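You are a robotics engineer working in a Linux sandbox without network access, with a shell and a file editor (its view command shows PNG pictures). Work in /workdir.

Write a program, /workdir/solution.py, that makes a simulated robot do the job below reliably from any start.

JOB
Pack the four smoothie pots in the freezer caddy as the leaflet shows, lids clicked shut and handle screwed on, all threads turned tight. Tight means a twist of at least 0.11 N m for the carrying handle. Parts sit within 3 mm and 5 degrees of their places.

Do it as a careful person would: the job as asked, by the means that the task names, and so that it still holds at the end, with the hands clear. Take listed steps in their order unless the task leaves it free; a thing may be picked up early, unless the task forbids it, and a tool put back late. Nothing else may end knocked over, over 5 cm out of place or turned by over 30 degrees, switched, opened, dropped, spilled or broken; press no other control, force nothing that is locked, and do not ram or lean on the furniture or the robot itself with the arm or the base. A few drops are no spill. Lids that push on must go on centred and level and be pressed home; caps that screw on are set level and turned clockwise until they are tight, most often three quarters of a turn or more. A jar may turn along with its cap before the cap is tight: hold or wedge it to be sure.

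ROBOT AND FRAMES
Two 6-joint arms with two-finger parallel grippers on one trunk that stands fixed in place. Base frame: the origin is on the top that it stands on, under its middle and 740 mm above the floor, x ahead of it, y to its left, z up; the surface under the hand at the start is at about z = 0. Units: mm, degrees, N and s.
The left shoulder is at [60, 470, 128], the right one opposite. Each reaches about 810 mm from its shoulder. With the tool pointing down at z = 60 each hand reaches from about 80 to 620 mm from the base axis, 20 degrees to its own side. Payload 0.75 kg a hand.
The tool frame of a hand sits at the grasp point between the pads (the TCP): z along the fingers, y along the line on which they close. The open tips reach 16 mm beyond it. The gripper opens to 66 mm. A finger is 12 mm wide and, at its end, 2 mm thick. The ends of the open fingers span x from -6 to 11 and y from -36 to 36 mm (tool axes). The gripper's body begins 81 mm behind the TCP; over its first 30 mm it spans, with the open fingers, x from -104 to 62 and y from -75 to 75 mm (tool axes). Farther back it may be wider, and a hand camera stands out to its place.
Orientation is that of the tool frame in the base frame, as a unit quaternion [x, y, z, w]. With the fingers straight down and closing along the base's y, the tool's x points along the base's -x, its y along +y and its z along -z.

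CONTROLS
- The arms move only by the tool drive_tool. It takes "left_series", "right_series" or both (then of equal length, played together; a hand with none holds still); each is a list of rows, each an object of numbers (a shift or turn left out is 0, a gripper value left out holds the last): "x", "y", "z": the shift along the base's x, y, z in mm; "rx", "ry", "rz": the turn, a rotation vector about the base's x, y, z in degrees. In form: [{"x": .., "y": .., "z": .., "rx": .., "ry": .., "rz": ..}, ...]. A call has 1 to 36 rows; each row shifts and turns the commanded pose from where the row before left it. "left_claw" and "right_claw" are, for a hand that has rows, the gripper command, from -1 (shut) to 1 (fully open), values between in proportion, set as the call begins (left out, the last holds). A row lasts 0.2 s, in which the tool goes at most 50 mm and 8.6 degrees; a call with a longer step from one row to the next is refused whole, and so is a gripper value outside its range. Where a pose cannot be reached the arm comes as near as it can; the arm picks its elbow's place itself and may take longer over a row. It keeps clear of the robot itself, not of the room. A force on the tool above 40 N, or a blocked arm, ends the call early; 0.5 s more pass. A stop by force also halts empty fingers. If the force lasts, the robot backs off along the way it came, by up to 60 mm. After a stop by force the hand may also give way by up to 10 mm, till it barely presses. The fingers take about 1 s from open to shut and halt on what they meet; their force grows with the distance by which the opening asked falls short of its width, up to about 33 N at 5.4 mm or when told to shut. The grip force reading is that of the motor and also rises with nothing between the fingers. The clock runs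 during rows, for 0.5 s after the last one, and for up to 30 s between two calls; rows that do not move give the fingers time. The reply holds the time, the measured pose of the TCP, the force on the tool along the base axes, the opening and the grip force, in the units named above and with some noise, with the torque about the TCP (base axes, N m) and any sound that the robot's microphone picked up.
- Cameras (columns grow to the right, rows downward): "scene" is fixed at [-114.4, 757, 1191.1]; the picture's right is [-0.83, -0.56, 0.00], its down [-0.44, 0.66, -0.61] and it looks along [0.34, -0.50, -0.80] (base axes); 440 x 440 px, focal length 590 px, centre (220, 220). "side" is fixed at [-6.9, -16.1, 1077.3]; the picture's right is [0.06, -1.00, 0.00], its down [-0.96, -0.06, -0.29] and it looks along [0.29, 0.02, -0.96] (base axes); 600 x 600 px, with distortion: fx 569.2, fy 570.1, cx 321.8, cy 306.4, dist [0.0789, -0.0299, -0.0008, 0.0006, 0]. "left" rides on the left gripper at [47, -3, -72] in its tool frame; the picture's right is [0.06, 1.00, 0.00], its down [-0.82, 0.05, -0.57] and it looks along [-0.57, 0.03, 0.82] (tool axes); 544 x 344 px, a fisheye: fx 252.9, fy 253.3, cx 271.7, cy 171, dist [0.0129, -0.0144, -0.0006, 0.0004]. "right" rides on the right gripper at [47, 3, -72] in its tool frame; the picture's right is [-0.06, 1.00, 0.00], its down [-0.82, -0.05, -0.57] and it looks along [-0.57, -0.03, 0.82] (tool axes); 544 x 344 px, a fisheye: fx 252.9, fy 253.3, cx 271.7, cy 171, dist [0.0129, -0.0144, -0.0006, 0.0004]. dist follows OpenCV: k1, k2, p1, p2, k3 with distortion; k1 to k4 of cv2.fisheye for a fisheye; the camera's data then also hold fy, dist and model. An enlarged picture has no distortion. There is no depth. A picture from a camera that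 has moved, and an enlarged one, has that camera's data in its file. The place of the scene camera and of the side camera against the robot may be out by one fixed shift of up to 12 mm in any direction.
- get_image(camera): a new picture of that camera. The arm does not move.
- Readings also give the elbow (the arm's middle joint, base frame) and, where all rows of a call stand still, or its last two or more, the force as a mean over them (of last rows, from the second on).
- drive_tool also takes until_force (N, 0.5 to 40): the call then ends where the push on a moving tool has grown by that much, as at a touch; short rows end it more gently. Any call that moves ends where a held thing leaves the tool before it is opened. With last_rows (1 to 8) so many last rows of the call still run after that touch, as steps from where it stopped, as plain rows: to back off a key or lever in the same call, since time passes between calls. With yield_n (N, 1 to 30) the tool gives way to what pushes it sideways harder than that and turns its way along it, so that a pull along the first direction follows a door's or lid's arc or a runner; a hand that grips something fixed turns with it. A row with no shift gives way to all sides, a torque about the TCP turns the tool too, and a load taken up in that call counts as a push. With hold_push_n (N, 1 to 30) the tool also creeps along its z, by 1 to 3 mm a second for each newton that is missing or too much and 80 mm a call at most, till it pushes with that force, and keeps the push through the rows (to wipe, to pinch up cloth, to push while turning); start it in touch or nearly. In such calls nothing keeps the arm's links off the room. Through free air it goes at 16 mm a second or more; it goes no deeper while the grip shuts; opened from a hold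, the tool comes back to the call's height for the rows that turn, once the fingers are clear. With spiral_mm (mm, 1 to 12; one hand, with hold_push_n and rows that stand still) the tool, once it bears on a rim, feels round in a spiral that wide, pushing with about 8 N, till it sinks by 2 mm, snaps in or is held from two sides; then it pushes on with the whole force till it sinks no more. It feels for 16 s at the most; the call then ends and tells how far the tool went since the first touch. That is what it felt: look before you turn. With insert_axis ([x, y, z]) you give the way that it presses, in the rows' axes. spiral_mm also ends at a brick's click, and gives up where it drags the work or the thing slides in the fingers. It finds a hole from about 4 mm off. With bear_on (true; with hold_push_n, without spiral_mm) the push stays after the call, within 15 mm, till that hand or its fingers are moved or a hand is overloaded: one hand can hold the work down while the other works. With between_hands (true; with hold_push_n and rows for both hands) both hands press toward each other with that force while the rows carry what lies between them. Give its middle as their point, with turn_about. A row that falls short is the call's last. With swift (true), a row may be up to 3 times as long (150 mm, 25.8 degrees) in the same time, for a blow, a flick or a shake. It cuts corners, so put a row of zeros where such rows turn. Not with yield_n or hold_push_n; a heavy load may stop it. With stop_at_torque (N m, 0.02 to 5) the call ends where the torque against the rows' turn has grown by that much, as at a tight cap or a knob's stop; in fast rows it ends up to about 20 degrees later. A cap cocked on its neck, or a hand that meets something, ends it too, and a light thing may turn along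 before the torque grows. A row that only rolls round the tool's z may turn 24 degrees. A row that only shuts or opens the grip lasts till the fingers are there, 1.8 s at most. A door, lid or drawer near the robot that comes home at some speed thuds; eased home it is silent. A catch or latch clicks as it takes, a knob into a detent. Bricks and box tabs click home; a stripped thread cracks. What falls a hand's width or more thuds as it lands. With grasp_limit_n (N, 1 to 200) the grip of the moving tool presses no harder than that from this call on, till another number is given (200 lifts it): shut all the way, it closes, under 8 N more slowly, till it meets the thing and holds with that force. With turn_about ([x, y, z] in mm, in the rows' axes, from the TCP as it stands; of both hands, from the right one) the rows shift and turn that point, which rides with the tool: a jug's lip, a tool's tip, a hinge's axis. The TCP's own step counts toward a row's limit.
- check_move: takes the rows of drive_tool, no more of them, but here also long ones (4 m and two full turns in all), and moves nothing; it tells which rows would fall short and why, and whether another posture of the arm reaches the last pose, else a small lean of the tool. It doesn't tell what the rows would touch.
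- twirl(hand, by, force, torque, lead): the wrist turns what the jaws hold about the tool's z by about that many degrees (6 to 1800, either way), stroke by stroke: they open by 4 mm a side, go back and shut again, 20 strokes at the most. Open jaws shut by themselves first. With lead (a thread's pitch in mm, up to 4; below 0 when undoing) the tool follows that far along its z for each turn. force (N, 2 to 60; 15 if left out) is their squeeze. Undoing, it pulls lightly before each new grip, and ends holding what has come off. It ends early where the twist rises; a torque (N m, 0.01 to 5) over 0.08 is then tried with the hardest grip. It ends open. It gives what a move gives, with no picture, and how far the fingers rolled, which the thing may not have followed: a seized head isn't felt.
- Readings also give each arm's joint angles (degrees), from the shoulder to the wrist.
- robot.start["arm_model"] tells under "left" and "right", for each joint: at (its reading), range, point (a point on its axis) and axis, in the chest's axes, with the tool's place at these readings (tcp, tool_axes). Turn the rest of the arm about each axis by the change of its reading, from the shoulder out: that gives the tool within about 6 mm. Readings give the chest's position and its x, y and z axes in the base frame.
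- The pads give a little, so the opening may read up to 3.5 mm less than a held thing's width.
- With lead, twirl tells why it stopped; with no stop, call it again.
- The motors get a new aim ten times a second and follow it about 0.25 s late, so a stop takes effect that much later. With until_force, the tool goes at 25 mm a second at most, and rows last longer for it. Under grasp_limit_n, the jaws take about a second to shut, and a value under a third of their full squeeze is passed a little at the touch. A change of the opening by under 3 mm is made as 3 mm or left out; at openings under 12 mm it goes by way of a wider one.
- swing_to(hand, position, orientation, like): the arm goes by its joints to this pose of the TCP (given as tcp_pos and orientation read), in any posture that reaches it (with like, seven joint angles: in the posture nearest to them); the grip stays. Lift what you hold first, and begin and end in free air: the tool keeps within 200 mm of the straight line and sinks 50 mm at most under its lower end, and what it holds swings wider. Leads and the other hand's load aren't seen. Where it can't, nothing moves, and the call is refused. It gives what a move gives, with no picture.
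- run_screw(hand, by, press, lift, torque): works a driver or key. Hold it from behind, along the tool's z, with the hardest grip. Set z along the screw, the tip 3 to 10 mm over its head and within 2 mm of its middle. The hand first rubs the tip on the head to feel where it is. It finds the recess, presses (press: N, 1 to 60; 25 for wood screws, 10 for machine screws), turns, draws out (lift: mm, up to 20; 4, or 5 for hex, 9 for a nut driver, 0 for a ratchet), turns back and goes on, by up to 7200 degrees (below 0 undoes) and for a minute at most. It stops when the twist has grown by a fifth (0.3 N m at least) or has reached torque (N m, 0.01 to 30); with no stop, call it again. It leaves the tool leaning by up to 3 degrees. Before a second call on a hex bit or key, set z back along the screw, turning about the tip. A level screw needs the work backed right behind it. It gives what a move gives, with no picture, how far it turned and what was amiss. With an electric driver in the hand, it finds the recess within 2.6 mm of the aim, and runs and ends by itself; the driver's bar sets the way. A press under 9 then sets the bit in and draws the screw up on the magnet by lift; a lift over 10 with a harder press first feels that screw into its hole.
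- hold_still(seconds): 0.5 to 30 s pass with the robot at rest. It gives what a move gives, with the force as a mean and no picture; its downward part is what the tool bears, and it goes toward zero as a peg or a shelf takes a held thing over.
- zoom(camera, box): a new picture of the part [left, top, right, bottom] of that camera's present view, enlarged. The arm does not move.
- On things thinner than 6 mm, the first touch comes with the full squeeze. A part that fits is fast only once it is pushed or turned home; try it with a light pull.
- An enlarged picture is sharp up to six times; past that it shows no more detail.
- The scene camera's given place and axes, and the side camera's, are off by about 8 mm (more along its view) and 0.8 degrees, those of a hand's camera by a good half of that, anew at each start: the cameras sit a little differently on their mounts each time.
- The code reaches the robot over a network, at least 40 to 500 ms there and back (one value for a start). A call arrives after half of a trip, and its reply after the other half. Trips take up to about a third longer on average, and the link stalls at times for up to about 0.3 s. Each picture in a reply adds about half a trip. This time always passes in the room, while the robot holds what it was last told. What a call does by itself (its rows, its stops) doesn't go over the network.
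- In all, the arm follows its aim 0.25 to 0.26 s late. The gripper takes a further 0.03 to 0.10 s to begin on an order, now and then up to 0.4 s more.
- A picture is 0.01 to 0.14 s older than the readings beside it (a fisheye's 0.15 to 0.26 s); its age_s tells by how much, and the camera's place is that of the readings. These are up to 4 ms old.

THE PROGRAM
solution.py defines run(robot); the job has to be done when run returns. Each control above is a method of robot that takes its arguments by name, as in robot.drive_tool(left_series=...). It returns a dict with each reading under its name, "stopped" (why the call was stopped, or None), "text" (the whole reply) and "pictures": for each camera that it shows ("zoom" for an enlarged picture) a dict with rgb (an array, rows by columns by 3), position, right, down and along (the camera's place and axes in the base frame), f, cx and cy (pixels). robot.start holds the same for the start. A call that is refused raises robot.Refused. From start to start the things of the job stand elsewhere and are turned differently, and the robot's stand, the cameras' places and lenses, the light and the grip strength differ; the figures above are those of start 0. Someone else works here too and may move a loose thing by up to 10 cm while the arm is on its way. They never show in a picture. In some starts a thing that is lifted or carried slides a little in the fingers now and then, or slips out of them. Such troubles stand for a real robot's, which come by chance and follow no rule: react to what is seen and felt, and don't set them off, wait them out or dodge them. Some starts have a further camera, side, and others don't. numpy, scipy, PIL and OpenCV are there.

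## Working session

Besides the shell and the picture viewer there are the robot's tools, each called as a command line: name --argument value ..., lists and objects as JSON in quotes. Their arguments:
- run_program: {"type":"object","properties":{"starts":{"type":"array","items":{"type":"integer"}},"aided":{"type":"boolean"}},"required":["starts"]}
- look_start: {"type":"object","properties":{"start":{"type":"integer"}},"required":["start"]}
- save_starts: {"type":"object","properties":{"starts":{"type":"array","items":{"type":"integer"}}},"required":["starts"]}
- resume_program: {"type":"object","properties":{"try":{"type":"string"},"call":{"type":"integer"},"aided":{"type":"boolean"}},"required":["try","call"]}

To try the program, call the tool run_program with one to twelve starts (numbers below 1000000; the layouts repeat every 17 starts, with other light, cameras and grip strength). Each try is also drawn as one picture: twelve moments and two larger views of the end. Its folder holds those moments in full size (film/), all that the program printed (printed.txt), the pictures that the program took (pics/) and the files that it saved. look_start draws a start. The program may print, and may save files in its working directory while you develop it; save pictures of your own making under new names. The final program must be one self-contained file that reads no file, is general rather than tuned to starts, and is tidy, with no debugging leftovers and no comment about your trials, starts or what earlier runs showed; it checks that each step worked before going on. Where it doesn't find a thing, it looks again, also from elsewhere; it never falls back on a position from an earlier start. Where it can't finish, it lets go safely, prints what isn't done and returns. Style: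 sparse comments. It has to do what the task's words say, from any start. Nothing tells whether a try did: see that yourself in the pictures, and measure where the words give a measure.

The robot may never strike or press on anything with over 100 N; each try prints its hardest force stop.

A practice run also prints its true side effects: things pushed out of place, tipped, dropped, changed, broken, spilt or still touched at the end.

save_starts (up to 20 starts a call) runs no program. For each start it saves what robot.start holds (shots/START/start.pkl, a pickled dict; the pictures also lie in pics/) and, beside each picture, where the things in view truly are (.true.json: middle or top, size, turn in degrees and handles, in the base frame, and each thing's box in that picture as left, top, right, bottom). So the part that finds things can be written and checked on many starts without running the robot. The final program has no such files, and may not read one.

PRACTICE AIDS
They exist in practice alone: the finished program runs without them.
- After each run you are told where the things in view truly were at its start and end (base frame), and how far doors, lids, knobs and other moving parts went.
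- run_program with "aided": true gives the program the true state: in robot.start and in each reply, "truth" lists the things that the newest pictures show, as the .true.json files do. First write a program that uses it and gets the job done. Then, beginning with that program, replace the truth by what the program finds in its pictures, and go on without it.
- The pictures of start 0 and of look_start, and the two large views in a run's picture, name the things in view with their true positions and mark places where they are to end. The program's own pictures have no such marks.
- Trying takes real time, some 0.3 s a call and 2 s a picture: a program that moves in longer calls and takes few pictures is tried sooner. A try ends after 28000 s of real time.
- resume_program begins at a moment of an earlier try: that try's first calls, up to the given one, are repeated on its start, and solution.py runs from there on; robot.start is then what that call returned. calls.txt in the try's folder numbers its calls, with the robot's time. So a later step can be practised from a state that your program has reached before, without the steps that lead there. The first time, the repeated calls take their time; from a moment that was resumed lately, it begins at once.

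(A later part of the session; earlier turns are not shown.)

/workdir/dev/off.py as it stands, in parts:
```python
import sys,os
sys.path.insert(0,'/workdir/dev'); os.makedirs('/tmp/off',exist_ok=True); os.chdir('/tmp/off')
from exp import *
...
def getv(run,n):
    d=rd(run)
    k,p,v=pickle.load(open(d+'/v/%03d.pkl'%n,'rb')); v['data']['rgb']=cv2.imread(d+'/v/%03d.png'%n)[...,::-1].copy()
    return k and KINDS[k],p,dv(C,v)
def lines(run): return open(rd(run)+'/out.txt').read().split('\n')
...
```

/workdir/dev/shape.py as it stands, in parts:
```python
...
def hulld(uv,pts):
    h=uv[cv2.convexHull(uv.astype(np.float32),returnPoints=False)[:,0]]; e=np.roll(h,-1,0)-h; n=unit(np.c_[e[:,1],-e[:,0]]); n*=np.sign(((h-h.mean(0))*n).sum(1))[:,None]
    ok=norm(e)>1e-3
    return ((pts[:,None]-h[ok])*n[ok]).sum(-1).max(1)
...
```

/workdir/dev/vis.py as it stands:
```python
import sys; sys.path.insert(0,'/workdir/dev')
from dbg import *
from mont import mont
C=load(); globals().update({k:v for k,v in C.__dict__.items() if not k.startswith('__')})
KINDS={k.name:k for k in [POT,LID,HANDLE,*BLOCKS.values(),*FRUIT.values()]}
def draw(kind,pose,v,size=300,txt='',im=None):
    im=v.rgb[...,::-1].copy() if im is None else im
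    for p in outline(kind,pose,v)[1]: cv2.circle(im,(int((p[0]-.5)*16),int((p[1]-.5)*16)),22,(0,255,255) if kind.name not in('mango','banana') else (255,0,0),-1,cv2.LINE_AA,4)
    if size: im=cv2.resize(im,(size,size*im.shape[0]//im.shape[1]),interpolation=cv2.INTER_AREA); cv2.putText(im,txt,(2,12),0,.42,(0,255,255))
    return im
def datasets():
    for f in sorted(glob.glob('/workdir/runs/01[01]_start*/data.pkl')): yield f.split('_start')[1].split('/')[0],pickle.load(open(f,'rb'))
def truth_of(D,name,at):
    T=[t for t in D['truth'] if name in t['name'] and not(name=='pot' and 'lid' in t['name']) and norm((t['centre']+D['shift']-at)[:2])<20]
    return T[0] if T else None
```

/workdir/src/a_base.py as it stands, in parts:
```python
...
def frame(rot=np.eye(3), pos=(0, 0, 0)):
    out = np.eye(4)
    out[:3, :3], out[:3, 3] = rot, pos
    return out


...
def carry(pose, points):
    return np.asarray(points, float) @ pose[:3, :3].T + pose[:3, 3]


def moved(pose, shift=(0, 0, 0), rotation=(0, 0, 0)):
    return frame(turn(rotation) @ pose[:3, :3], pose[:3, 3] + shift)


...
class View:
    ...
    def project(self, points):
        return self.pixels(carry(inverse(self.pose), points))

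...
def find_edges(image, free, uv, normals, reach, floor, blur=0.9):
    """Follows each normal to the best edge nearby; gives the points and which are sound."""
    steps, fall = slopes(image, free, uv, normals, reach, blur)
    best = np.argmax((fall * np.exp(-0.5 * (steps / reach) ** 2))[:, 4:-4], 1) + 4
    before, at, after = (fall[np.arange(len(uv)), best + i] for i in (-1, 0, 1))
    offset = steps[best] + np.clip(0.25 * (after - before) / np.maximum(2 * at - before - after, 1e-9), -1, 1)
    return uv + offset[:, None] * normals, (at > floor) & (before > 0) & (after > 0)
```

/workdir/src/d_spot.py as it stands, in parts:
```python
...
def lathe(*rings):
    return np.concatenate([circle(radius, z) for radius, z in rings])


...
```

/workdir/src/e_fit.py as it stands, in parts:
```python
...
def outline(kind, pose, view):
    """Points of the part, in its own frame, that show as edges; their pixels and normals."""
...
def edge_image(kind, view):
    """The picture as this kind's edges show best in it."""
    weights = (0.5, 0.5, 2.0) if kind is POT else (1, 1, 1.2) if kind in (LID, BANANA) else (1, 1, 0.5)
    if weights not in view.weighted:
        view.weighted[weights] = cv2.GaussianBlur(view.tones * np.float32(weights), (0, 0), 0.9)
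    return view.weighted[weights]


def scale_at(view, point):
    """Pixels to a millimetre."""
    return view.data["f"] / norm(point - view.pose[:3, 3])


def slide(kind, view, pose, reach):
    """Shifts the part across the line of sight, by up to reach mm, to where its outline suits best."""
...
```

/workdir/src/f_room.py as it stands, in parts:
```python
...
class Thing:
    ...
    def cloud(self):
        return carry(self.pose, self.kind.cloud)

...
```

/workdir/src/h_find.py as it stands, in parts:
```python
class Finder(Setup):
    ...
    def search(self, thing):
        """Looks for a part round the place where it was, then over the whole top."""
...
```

View /tmp/m.png

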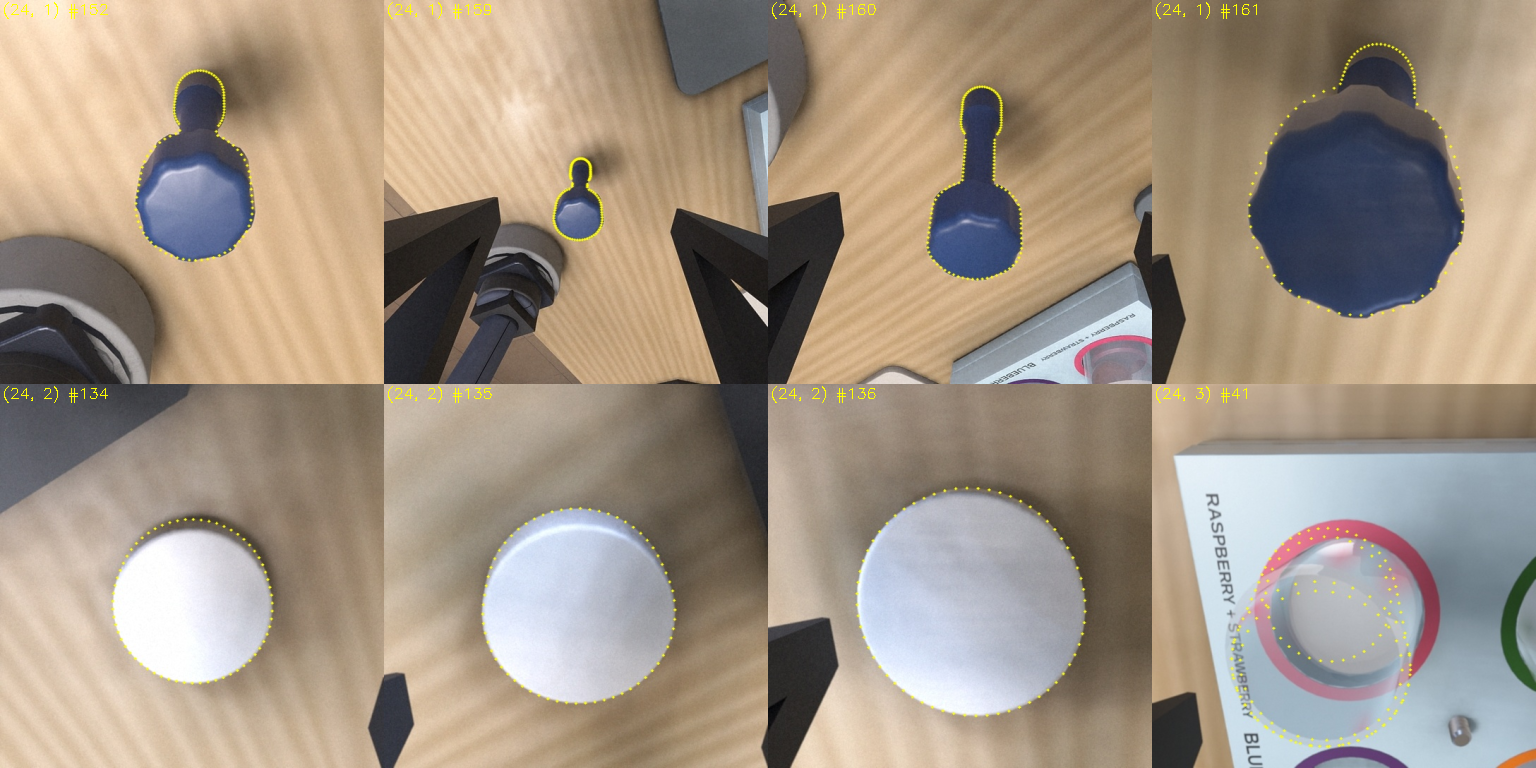

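```bash
cd /workdir; awk '$1=="l" && $10>156 {print NR,$8,$9,$10,$11,$12,$13,"got",$20,$21,$22,$23,$24,$25}' runs/024_start2/trace.txt | head -4; cat > dev/shape4.py <<'E'
import sys; sys.path.insert(0,'/workdir/dev')
from off import *
from shape import hulld
import re
k=STRAWBERRY; Z=[-13.5,-11.5,-9,-6,-3,0,3,6,9,11,12.6,13.5]; x0=np.interp(Z,*k.cloud[::48][:,[2,0]].T)
build=lambda x:lathe(*zip(x,Z))
I=[]
for run in [19,(24,1),(24,2),28,(29,17),14,15]:
    n=0
    for l in lines(run):
        m=re.search(r'#(\d+)',l)
        if not m or not any(w in l for w in('inspect strawberry','above','in hand','seated straw')): continue
        if run==(24,1) and int(m.group(1))>103: continue
        if run==28 and int(m.group(1))>160: continue
        try: kk,p,v=getv(run,int(m.group(1)))
        except Exception: continue
        if kk is not k or int(m.group(1))==145: continue
        if 'inspect' in l: p=frame(pos=(*p[:2,3],21.5))
        if 'in hand' in l: p=frame(pos=p[:3,3])
        I.append([run,l.split()[1],v,p])
x=x0.copy()
for it in range(3):
    k.pieces=[build(x)]; k.cloud=k.pieces[0]; E=[]
    for i in I:
        v=i[2]; i[3]=fit(k,[v],slide(k,v,i[3],3)[0],(3,3,.3,.01,.01,.01),first=i[3])[0]
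        _,uv,nm=outline(k,i[3],v); sc=scale_at(v,i[3][:3,3]); ed,g=find_edges(edge_image(k,v),v.free,uv,nm,1.0*sc,.008); E.append((ed[g],sc))
    def f(w):
        pc=build(w[:12]); r=[(w[:12]-x0)*.3,np.diff(w[:12]-x0,2)*1.5]
        for i,(ed,sc),u in zip(I,E,w[12:].reshape(-1,3)):
            r.append(u[2:]*1.0); r.append(hulld(i[2].project(carry(moved(i[3],u),pc)),ed)/sc)
        return np.concatenate(r)
    R=least_squares(f,np.r_[x,np.zeros(3*len(I))],loss='soft_l1',f_scale=.2,max_nfev=4); x=R.x[:12]
    for i,u in zip(I,R.x[12:].reshape(-1,3)): i[3]=moved(i[3],u)
    print(x,np.median(abs(R.fun)),flush=True)
k.pieces=[build(x)]
print(x0); print([(i[1],round(fit(k,[i[2]],i[3],(1,1,.3,.01,.01,.01))[1],2)) for i in I])
E
time python dev/shape4.py
```

```text
[10.08 11.62 13.1  14.15 13.78 12.9  11.26  9.9   7.59  5.88  3.79  1.34] 0.16192601185255032
[10.26 11.63 13.07 14.13 13.76 12.92 11.15  9.88  7.58  5.86  3.79  1.36] 0.16368117461463644
[10.5  11.53 13.01 14.12 13.74 12.9  11.4   9.88  7.58  5.86  3.76  1.32] 0.1635722527167736
[ 9.9  11.56 13.15 14.2  13.82 12.85 11.45  9.8   7.33  5.34  3.34  1.  ]
[('inspect', 0.75), ('inspect', 0.83), ('above', 0.88), ('in', 0.41), ('in', 0.59), ('in', 0.61), ('in', 0.67), ('seated', 0.54), ('inspect', 0.75), ('inspect', 0.83), ('inspect', 0.82), ('inspect', 0.81), ('above', 0.92), ('in', 0.63), ('in', 0.55), ('in', 0.53), ('in', 0.45), ('in', 0.28), ('in', 0.53), ('seated', 0.55), ('inspect', 0.76), ('inspect', 0.83), ('above', 0.8), ('above', 0.82), ('in', 0.52), ('above', 0.82), ('in', 0.37), ('above', 0.85), ('in', 0.53), ('above', 0.87), ('in', 0.5), ('above', 0.85), ('in', 0.54), ('inspect', 0.76), ('inspect', 0.84), ('inspect', 0.74), ('inspect', 0.83), ('above', 0.76), ('in', 0.52), ('in', 0.58), ('in', 0.6), ('inspect',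 0.75), ('inspect', 0.84)]
real	0m18.695s
user	0m18.869s
sys	0m0.603s
```

```bash
cd /workdir && wc -l src/*.py dev/*.py && cat src/a_base.py src/b_arm.py
```

```text
   199 src/a_base.py
   299 src/b_arm.py
   109 src/c_caddy.py
   121 src/d_spot.py
   174 src/e_fit.py
   131 src/f_room.py
   140 src/g_setup.py
    90 src/h_find.py
   192 src/i_hands.py
   309 src/j_job.py
   100 dev/cad0.py
    17 dev/cal2.py
     8 dev/close.py
    28 dev/col.py
    12 dev/dbg.py
    22 dev/drops.py
    55 dev/dropx.py
    59 dev/exp.py
    23 dev/fric.py
    45 dev/kin0.py
    10 dev/leaf.py
    50 dev/lib0.py
    15 dev/mont.py
    32 dev/off.py
    16 dev/ortho.py
    16 dev/recal.py
    40 dev/shape.py
    29 dev/shape2.py
    18 dev/shape3.py
    36 dev/shape4.py
    24 dev/t1.py
    17 dev/tfit.py
    12 dev/tr.py
    24 dev/tr2.py
    27 dev/tspot.py
    15 dev/vis.py
  2514 total
import re
import time
from functools import cached_property, lru_cache, partial
from itertools import product

import cv2
import numpy as np
from scipy import ndimage
from scipy.optimize import least_squares
from scipy.spatial.transform import Rotation

UP = np.array([0.0, 0.0, 1.0])
DOWN = np.diag([-1.0, 1.0, -1.0])
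JOINTS = [0, 1, 3, 4, 5, 6]
OPEN = 66.0
TIP = 16.0
FINGER_LINE = np.array([2.3, 0.0, 0.0])


class Trouble(Exception):
    """A step that could not be done."""


# ---------------------------------------------------------------- geometry

def norm(v):
    return np.linalg.norm(v, axis=-1)


def unit(v):
    return np.asarray(v, float) / (norm(v)[..., None] + 1e-12)


def turn(vector):
    return cv2.Rodrigues(np.radians(np.asarray(vector, float)))[0]


def yawed(angle):
    return turn(UP * angle)


def rotvec(rot):
    return Rotation.from_matrix(rot).as_rotvec(degrees=True)


def angle_between(a, b):
    return np.degrees(np.arccos(np.clip(unit(a) @ unit(b), -1, 1)))


def bearing(v):
    return np.degrees(np.arctan2(v[1], v[0]))


def wrap(angle, period=360):
    return (angle + period / 2) % period - period / 2


def swing(a, b):
    """The shortest rotation that takes direction a to direction b."""
    axis = np.cross(a, b)
    return turn(unit(axis if norm(axis) > 1e-9 else np.cross(a, [1, 0.3, 0])) * angle_between(a, b))


def frame(rot=np.eye(3), pos=(0, 0, 0)):
    out = np.eye(4)
    out[:3, :3], out[:3, 3] = rot, pos
    return out


def inverse(pose):
    return frame(pose[:3, :3].T, -pose[:3, :3].T @ pose[:3, 3])


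def carry(pose, points):
    return np.asarray(points, float) @ pose[:3, :3].T + pose[:3, 3]


def moved(pose, shift=(0, 0, 0), rotation=(0, 0, 0)):
    return frame(turn(rotation) @ pose[:3, :3], pose[:3, 3] + shift)


def difference(a, b):
    """The shift and turn, in base axes, that lead from pose b to pose a."""
    return np.r_[a[:3, 3] - b[:3, 3], rotvec(a[:3, :3] @ b[:3, :3].T)]


def squared(axes):
    u, _, v = np.linalg.svd(np.array(axes, float).T)
    return u @ v


def circle(radius, z=0.0, count=48):
    a = np.arange(count) * 2 * np.pi / count
    return np.c_[radius * np.cos(a), radius * np.sin(a), np.full(count, float(z))]


def block(xs, ys, zs):
    return np.array([[x, y, z] for x in xs for y in ys for z in zs], float)


def finger_points(width, side):
    """Corners of one finger in the tool frame."""
    rings = [(TIP, 6, 0, 1.5), (-26, 23, 3, 25), (-53, 35, 5, 26), (-81, 25, 5, 26)]
    return np.array([[x * half, side * (width / 2 + y), z]
                     for z, half, *ys in rings for x in (-1, 1) for y in ys])


# ---------------------------------------------------------------- pictures

def chroma(rgb):
    """Log of red and of blue over green: shade leaves them nearly alone."""
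    log = np.log(rgb.astype(np.float32) + 8)
    return np.stack([log[..., 0] - log[..., 1], log[..., 2] - log[..., 1]], -1)


class View:
    """A picture with its camera's pose in the base frame."""

    def __init__(self, picture, pose, tool=None, width=OPEN):
        self.data, self.pose, self.tool, self.width = picture, pose, tool, width
        self.rgb, self.cast, self.weighted = picture.get("rgb"), np.zeros(2), {}

    @cached_property
    def tones(self):
        """Chroma without the camera's colour cast, and a little of the brightness."""
        brightness = np.log(self.rgb[..., 1:2].astype(np.float32) + 8)
        return np.concatenate([chroma(self.rgb) - self.cast, 0.3 * brightness], -1).astype(np.float32)

    def pixels(self, local):
        d = self.data
        r = norm(local[..., :2]) + 1e-9
        if d.get("model") == "fisheye":
            a = np.minimum(np.arctan2(r, local[..., 2]), 1.5)
            scale = a * (1 + sum(k * a ** (2 * i + 2) for i, k in enumerate(d["dist"]))) / r
        else:
            scale = 1 / np.maximum(local[..., 2], 1e-3)
        return local[..., :2] * scale[..., None] * [d["f"], d.get("fy", d["f"])] + [d["cx"], d["cy"]]

    def project(self, points):
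        return self.pixels(carry(inverse(self.pose), points))

    def rays(self, uv):
        """Directions in the camera's frame; for enlarged pictures."""
        xy = (np.asarray(uv, float) - [self.data["cx"], self.data["cy"]]) / self.data["f"]
        return np.concatenate([xy, np.ones_like(xy[..., :1])], -1)

    @cached_property
    def free(self):
        """1 where the picture shows the scene, 0 on the fingers and outside the lens."""
        mask = np.ones(self.rgb.shape[:2], np.uint8)
        if self.data.get("model") == "fisheye":
            v, u = np.indices(mask.shape)
            mask[np.hypot(u - self.data["cx"], v - self.data["cy"]) > self.data["f"] * 1.02] = 0
        for side in (-1, 1):
            corners = finger_points(self.width, side)[:12]
            t = np.linspace(0, 1, 6)[:, None, None]
            edges = np.concatenate([corners[a:a + 4] * (1 - t) + corners[a + 4:a + 8] * t for a in (0, 4)])
            uv = np.clip(self.project(carry(self.tool, edges.reshape(-1, 3))), -4000, 4000)
            cv2.fillConvexPoly(mask, cv2.convexHull(uv.round().astype(np.int32)), 0)
        return cv2.erode(mask, np.ones((3, 3), np.uint8), iterations=int(1 + self.data["f"] / 120)).astype(np.float32)


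def sample(image, uv):
    uv = (np.clip(uv, -1e4, 1e4) - 0.5).astype(np.float32)
    return cv2.remap(image, uv[..., 0], uv[..., 1], cv2.INTER_LINEAR)


def ground(centre, half, step, z):
    """A square grid of points on a level plane."""
    g = np.arange(-half, half + step / 2, step)
    x, y = np.meshgrid(centre[0] + g, centre[1] + g, indexing="ij")
    return np.stack([x, y, np.full_like(x, z)], -1)


def outward(view, points, tangents, outs):
    """Pixels of contour points, and the picture's normals there."""
    uv = view.project(points)
    along = view.project(points + 0.1 * tangents) - uv
    normals = unit(np.c_[along[:, 1], -along[:, 0]])
    return uv, normals * np.sign(((view.project(points + 0.1 * outs) - uv) * normals).sum(1))[:, None]


def slopes(image, free, uv, normals, reach, blur=0.9):
    """Along each normal: how fast a grey image falls, or a colour image changes."""
    steps = np.arange(-reach - 2, reach + 2.01, 0.5)
    lines = uv[:, None] + steps[None, :, None] * normals[:, None]
    fall = -2 * ndimage.gaussian_filter1d(sample(image, lines), 2 * blur, axis=1, order=1, mode="nearest")
    if fall.ndim == 3:
        fall = norm(fall)
    return steps, fall * (ndimage.minimum_filter1d(sample(free, lines), 9, axis=1) > 0.99)


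def find_edges(image, free, uv, normals, reach, floor, blur=0.9):
    """Follows each normal to the best edge nearby; gives the points and which are sound."""
    steps, fall = slopes(image, free, uv, normals, reach, blur)
    best = np.argmax((fall * np.exp(-0.5 * (steps / reach) ** 2))[:, 4:-4], 1) + 4
    before, at, after = (fall[np.arange(len(uv)), best + i] for i in (-1, 0, 1))
    offset = steps[best] + np.clip(0.25 * (after - before) / np.maximum(2 * at - before - after, 1e-9), -1, 1)
    return uv + offset[:, None] * normals, (at > floor) & (before > 0) & (after > 0)


# ---------------------------------------------------------------- arms

WRIST = np.array([0.0, 0.0, -200.0])
CRANK = 11.3
STIFFNESS = np.array([0.75, 4.6, 4.0, 0.18, 0.65, 0.18])
STILL = np.zeros(6)
FEWEST_FIRST = sorted(np.ndindex(*[2] * 6), key=lambda moving: np.dot(moving, [1, 2, 2.2, 1.2, 1.1, 0.5]))


class Arm:
    """One arm: its kinematics, its calibration, and moves that allow for the joints' friction."""

    def __init__(self, robot, side):
        self.robot, self.side = robot, side
        start = robot.start
        model = start["arm_model"][side]
        chest = np.round(start["chest position"])
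        self.at = np.array(model["at"])[JOINTS]
        self.limits = np.array(model["range"])[JOINTS]
        self.points = np.array(model["point"])[JOINTS] + chest
        self.axes = unit(np.array(model["axis"])[JOINTS])
        self.home = frame(squared(model["tool_axes"]), model["tcp"] + chest)
        self.shoulder = self.points[1]
        self.sign = np.sign(self.shoulder[1])
        self.lens = {k: v for k, v in start["pictures"][side].items() if k != "rgb"}
        self.given_mount = inverse(self.home) @ self.given_pose(self.lens)
        self.mount = self.given_mount
        self.offset, self.flange = np.zeros(6), frame(pos=FINGER_LINE)
        self.trim = np.zeros((2, 6))
        self.aim, self.cast = None, np.zeros(2)
        self.load, self.sounds = None, []
        self.take(start)

    @staticmethod
    def given_pose(picture):
        return frame(squared([picture[k] for k in ("right", "down", "along")]), picture["position"])

    def chain(self, q):
        pose, points, axes = np.eye(4), [], []
        for point, axis, angle in zip(self.points, self.axes, q - self.at):
            points.append(carry(pose, point))
            axes.append(pose[:3, :3] @ axis)
            rot = turn(axis * angle)
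            pose = pose @ frame(rot, point - rot @ point)
        return pose @ self.home, np.array(points), np.array(axes)

    def jacobian(self, q):
        pose, points, axes = self.chain(q)
        return pose, np.r_[np.radians(np.cross(axes, pose[:3, 3] - points)).T, axes.T]

    def joints_for(self, pose, q):
        for _ in range(25):
            now, jac = self.jacobian(q)
            step = np.linalg.solve(jac.T @ jac + 1e-6 * np.eye(6), jac.T @ difference(pose, now))
            q = q + step * min(1, 20 / (abs(step).max() + 1e-9))
            if abs(step).max() < 2e-3:
                return q
        return None

    def true_pose(self, q):
        return self.chain(q + self.offset)[0] @ self.flange

    @property
    def pose(self):
        return self.true_pose(self.q)

    def azimuth(self, point):
        return bearing(point[:2] - self.shoulder[:2])

    def posed(self, point, yaw=0.0, lean=0.0):
        """A tool pose with the fingers leaning outward, turned by yaw from the arm's plane."""
        return frame(yawed(self.azimuth(np.asarray(point)) + yaw) @ turn([0, -lean, 0]) @ DOWN, point)

    def rough_joints(self, pose):
        wrist = carry(pose, WRIST) - self.shoulder
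        upper, fore, span = norm(self.points[2] - self.shoulder), norm(self.points[4] - self.points[2]), norm(wrist)
        lift, bend = (np.degrees(np.arccos(np.clip((a * a + span * span - b * b) / (2 * a * span), -1, 1)))
                      for a, b in ((upper, fore), (fore, upper)))
        q = np.array([-self.sign * bearing(wrist), angle_between(wrist, UP) - lift - CRANK, lift + bend + CRANK, 0, 0, 0])
        straight, _, axes = self.chain(q)
        roll, pitch, spin = np.sign((axes[3:] @ straight[:3, :3])[[0, 1, 2], [2, 1, 2]])
        rot = straight[:3, :3].T @ pose[:3, :3]
        q[3:] = (roll * bearing(pitch * rot[:2, 2]), angle_between(rot[:, 2], UP),
                 spin * bearing(pitch * rot[2, :2] * [-1, 1]))
        return q

    def solve(self, pose):
        """Joint readings at which the tool is truly at this pose, or None."""
        pose = pose @ inverse(self.flange)
        if norm(carry(pose, WRIST) - self.shoulder) > 598:
            return None
        q = self.rough_joints(pose)
        if q[4] < 12 or abs(q[3]) > 110:
            return None
        q = self.joints_for(pose, q)
        if q is None:
            return None
        q = q - self.offset
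        return q if (q > self.limits[:, 0] + 6).all() and (q < self.limits[:, 1] - 6).all() else None

    def call(self, control, **arguments):
        try:
            return getattr(self.robot, control)(**arguments)
        except self.robot.Refused as refusal:
            self.aim = None
            raise Trouble("%s was refused: %s" % (control, refusal)) from None

    def take(self, reply):
        self.reply, self.at_rest = reply, False
        self.twist = reply[self.side + "_moment"][2]
        self.width = reply[self.side + "_width"]
        self.force = np.array(reply[self.side + "_contact_force"])
        self.sounds += re.findall(r"heard: (.*)", reply.get("text", ""))
        q = np.array(reply[self.side + "_joint angles"])[JOINTS]
        pose, jac = self.jacobian(q)
        miss = reply[self.side + "_tcp_pos"] - pose[:3, 3]
        self.q = q + jac[:3].T @ np.linalg.solve(jac[:3] @ jac[:3].T + 25 * np.eye(3), miss)
        return reply

    def lag(self, q, heading):
        """How far the command must lead each joint that moves this way."""
        pose, points, _ = self.chain(q)
        out = unit(np.r_[points[4, :2] - self.shoulder[:2], 0])
        wrist = (points[4] - self.shoulder) @ out
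        forearm = (points[4] - points[2]) @ out
        hand = (pose[:3, 3] - points[4]) @ out
        rising = np.array([0.2, 0.3 - 0.0011 * wrist, 0.1 - 0.0003 * forearm, 0.2, 0.15 - 0.0005 * hand, 0.15])
        falling = np.array([-0.2, -0.45 - 0.0046 * wrist, -0.3 - 0.0017 * forearm, -0.2, -0.25 - 0.002 * hand, -0.15])
        rising, falling = rising + self.trim[0], falling + self.trim[1]
        return (rising + falling) / 2 + heading * (rising - falling) / 2

    def drive(self, rows, claw=None, **options):
        keys = ("x", "y", "z", "rx", "ry", "rz")
        options[self.side + "_series"] = [dict(zip(keys, map(float, row))) for row in rows]
        if claw is not None:
            options[self.side + "_claw"] = float(np.clip(2 * claw / OPEN - 1, -1, 1))
        stopped = self.take(self.call("drive_tool", **options))["stopped"]
        if stopped:
            self.aim = None
            if "stop_at_torque" not in options or "torque" not in stopped:
                raise Trouble("the %s arm was stopped: %s" % (self.side, stopped))

    def jaws(self, width, **options):
        self.drive([STILL], width, **options)
        self.drive([STILL] * 2)

    def anchor(self):
        """Gives the arm a known command where it stands."""
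        aim = self.q + self.lag(self.q, 0)
        pose = self.chain(aim)[0]
        self.take(self.call(
            "swing_to", hand=self.side, position=pose[:3, 3].tolist(),
            orientation=Rotation.from_matrix(pose[:3, :3]).as_quat().tolist(),
            like=np.insert(aim, 2, 0).tolist()))
        self.aim = aim

    def route(self, begin, goal, speed):
        """Joint waypoints, one for each row, to the joints goal; reach and height change evenly."""
        first, last = self.true_pose(begin), self.true_pose(goal)
        ends = [p[:3, 3] - self.shoulder for p in (first, last)]
        gap = difference(last, first)
        count = int(np.ceil(max(norm(gap[:3]) / speed, norm(gap[3:]) / 6, abs(goal - begin).max() / 6, 1)))
        path = []
        for t in np.arange(1, count) / count:
            q = begin + t * (goal - begin)
            pose = self.true_pose(q)
            reach = norm(ends[0][:2]) * (1 - t) + norm(ends[1][:2]) * t
            pose[:2, 3] = self.shoulder[:2] + reach * unit(pose[:2, 3] - self.shoulder[:2])
            pose[2, 3] = first[2, 3] * (1 - t) + last[2, 3] * t
            better = self.solve(pose)
            path.append(q if better is None or abs(better - q).max() > 40 else better)
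        return path + [goal]

    def command(self, aims, claw=None):
        """Sends the arm through these joint commands, a row or more for each."""
        rows, last = [], self.chain(self.aim)[0]
        for aim in aims:
            pose = self.chain(aim)[0]
            step = difference(pose, last)
            parts = int(max(norm(step[:3]) / 48, norm(step[3:]) / 8.4)) + 1
            rows += [step / parts] * parts
            last = pose
        self.aim = aims[-1]
        for i in range(0, len(rows), 36):
            self.drive(rows[i:i + 36], claw)

    def go(self, pose, speed=30.0, claw=None, rest=2):
        """Moves the tool to a true pose at about speed mm a row."""
        goal = self.solve(pose)
        if goal is None:
            raise Trouble("a pose is out of the %s arm's reach" % self.side)
        self.go_joints(goal, speed, claw, rest)

    def go_joints(self, goal, speed, claw=None, rest=2):
        """After the rest the command eases to where friction holds every joint still."""
        if self.aim is None:
            self.anchor()
        begin = previous = self.q
        aims, heading = [], np.zeros(6)
        for q in self.route(begin, goal, speed):
            heading = np.where(abs(q - previous) > 0.02, np.sign(q - previous), heading)
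            aims.append(q + self.lag(q, heading))
            previous = q
        self.command(aims + aims[-1:] * rest + [goal + self.lag(goal, 0)] * (rest > 0), claw)
        trace(self, begin, goal, aims[-1], heading)  #dev
        if rest:
            miss = np.clip(goal - self.q, -0.6, 0.6) * (heading != 0) * (abs(goal - self.q) < 2)
            self.trim = np.clip(self.trim + miss * (0.1 + 0.12 * np.array([heading > 0, heading < 0])), -0.9, 0.9)

    def settle(self, pose, across=0.7, along=1.5, tries=12):
        """Corrects the pose till it is this close, moving as few joints as will do."""
        limits = np.array([across, across, along, 0.7, 0.7, 1.5])
        for left in range(tries, -1, -1):
            miss = difference(pose, self.pose)
            if norm(miss[:2]) < across and (abs(miss) < limits).all() or not left:
                return miss
            jac = self.jacobian(self.q)[1] / limits[:, None]
            for moving in FEWEST_FIRST:
                step = np.linalg.lstsq(jac * moving, miss / limits, rcond=1e-6)[0]
                rest = miss / limits - jac @ step
                if norm(rest[:2]) < 0.6 and abs(rest).max() < 0.9:
                    break
            if abs(step).max() > 4:
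                self.go(pose, 8)
            else:
                self.go_joints(self.q + step, 8)

    def bear_down(self, q, force):
        """Leads the joints beyond q, where the fingertips touch, so that they press straight down."""
        pose, points, axes = self.chain(q)
        lead = np.cross(axes, carry(pose, [0, 0, TIP]) - points) @ -UP * force / 1000 / STIFFNESS
        aim = q + lead + self.lag(q, np.clip(lead / 0.5, -1, 1))
        self.command(list(np.linspace(self.aim, aim, 5)[1:]) + [aim] * 2)

    def roll(self, by, step, rest=0, **options):
        """Turns the last joint alone, clockwise about the tool's z; tells whether it went all the way."""
        count = int(np.ceil(abs(by) / step))
        axis = self.chain(self.q if self.aim is None else self.aim)[0][:3, 2]
        rows = [np.r_[0, 0, 0, axis * by / count]] * count + [STILL] * rest
        for i in range(0, len(rows), 36):
            self.drive(rows[i:i + 36], **options)
            if self.reply["stopped"]:
                return False
        if self.aim is not None:
            self.aim = self.aim - np.eye(6)[5] * by
        return True

    def look(self, points=None, box=None):
        """A picture from the hand camera, enlarged to these points or this box if given."""
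        if points is not None:
            uv = View(self.lens, self.pose @ self.mount).project(points)
            size = np.array([2 * self.lens["cx"], 2 * self.lens["cy"]]).round() - 2
            side = np.clip(np.ptp(uv, axis=0).max() + 8, 60, size[1])
            corner = np.clip((uv.min(0) + uv.max(0) - side) / 2, 0, size - side)
            box = np.r_[corner, corner + side]
        if not self.at_rest:
            # A picture is older than the pose given with it.
            time.sleep(0.4)
            self.at_rest = True
        if box is None:
            picture = self.call("get_image", camera=self.side)["pictures"][self.side]
        else:
            picture = self.call("zoom", camera=self.side, box=[int(v) for v in box])["pictures"]["zoom"]
        q = self.joints_for(self.given_pose(picture) @ inverse(self.given_mount), self.q)
        view = View(picture, None, None, self.width)
        view.q = self.q = self.q if q is None else q
        return self.placed(view)

    def placed(self, view):
        view.tool = self.true_pose(view.q)
        view.pose, view.cast = view.tool @ self.mount, self.cast
        return view

    def find_fingertips(self, views):
        """Sets the camera's place on the hand from where the open fingertips show."""
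        bright = np.max([v.rgb.max(2) for v in views], 0).astype(np.float32)
        probe = View(views[0].data, self.mount)
        rays = []
        for side in (-1, 1):
            corner = np.array([6, side * (OPEN / 2 + 0.35), TIP])
            middle = probe.project(np.array([6.0, 0, TIP]))[0]
            dark = bright < 0.5 * np.median(bright[:40]) + 15
            dark[:, slice(int(middle), None) if side < 0 else slice(0, int(middle))] = False
            labels, _ = ndimage.label(ndimage.binary_opening(dark, iterations=1))
            sizes = np.bincount(labels.ravel())[1:]
            if not len(sizes):
                return False
            v, u = np.nonzero(labels == 1 + sizes.argmax())
            best = np.argsort(v + 0.45 * side * u)[:4]
            uv = np.array([u[best].mean(), v[best].mean()]) + 0.5
            if norm(uv - probe.project(corner)) > 0.2 * probe.data["f"]:
                return False
            rays.append((self.mount[:3, :3] @ unit(probe.rays(uv)), corner))
        across = [np.eye(3) - np.outer(ray, ray) for ray, _ in rays]
        place = np.linalg.solve(sum(across), sum(a @ corner for a, (_, corner) in zip(across, rays)))
        self.mount = frame(self.mount[:3, :3], place)
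        return True
```

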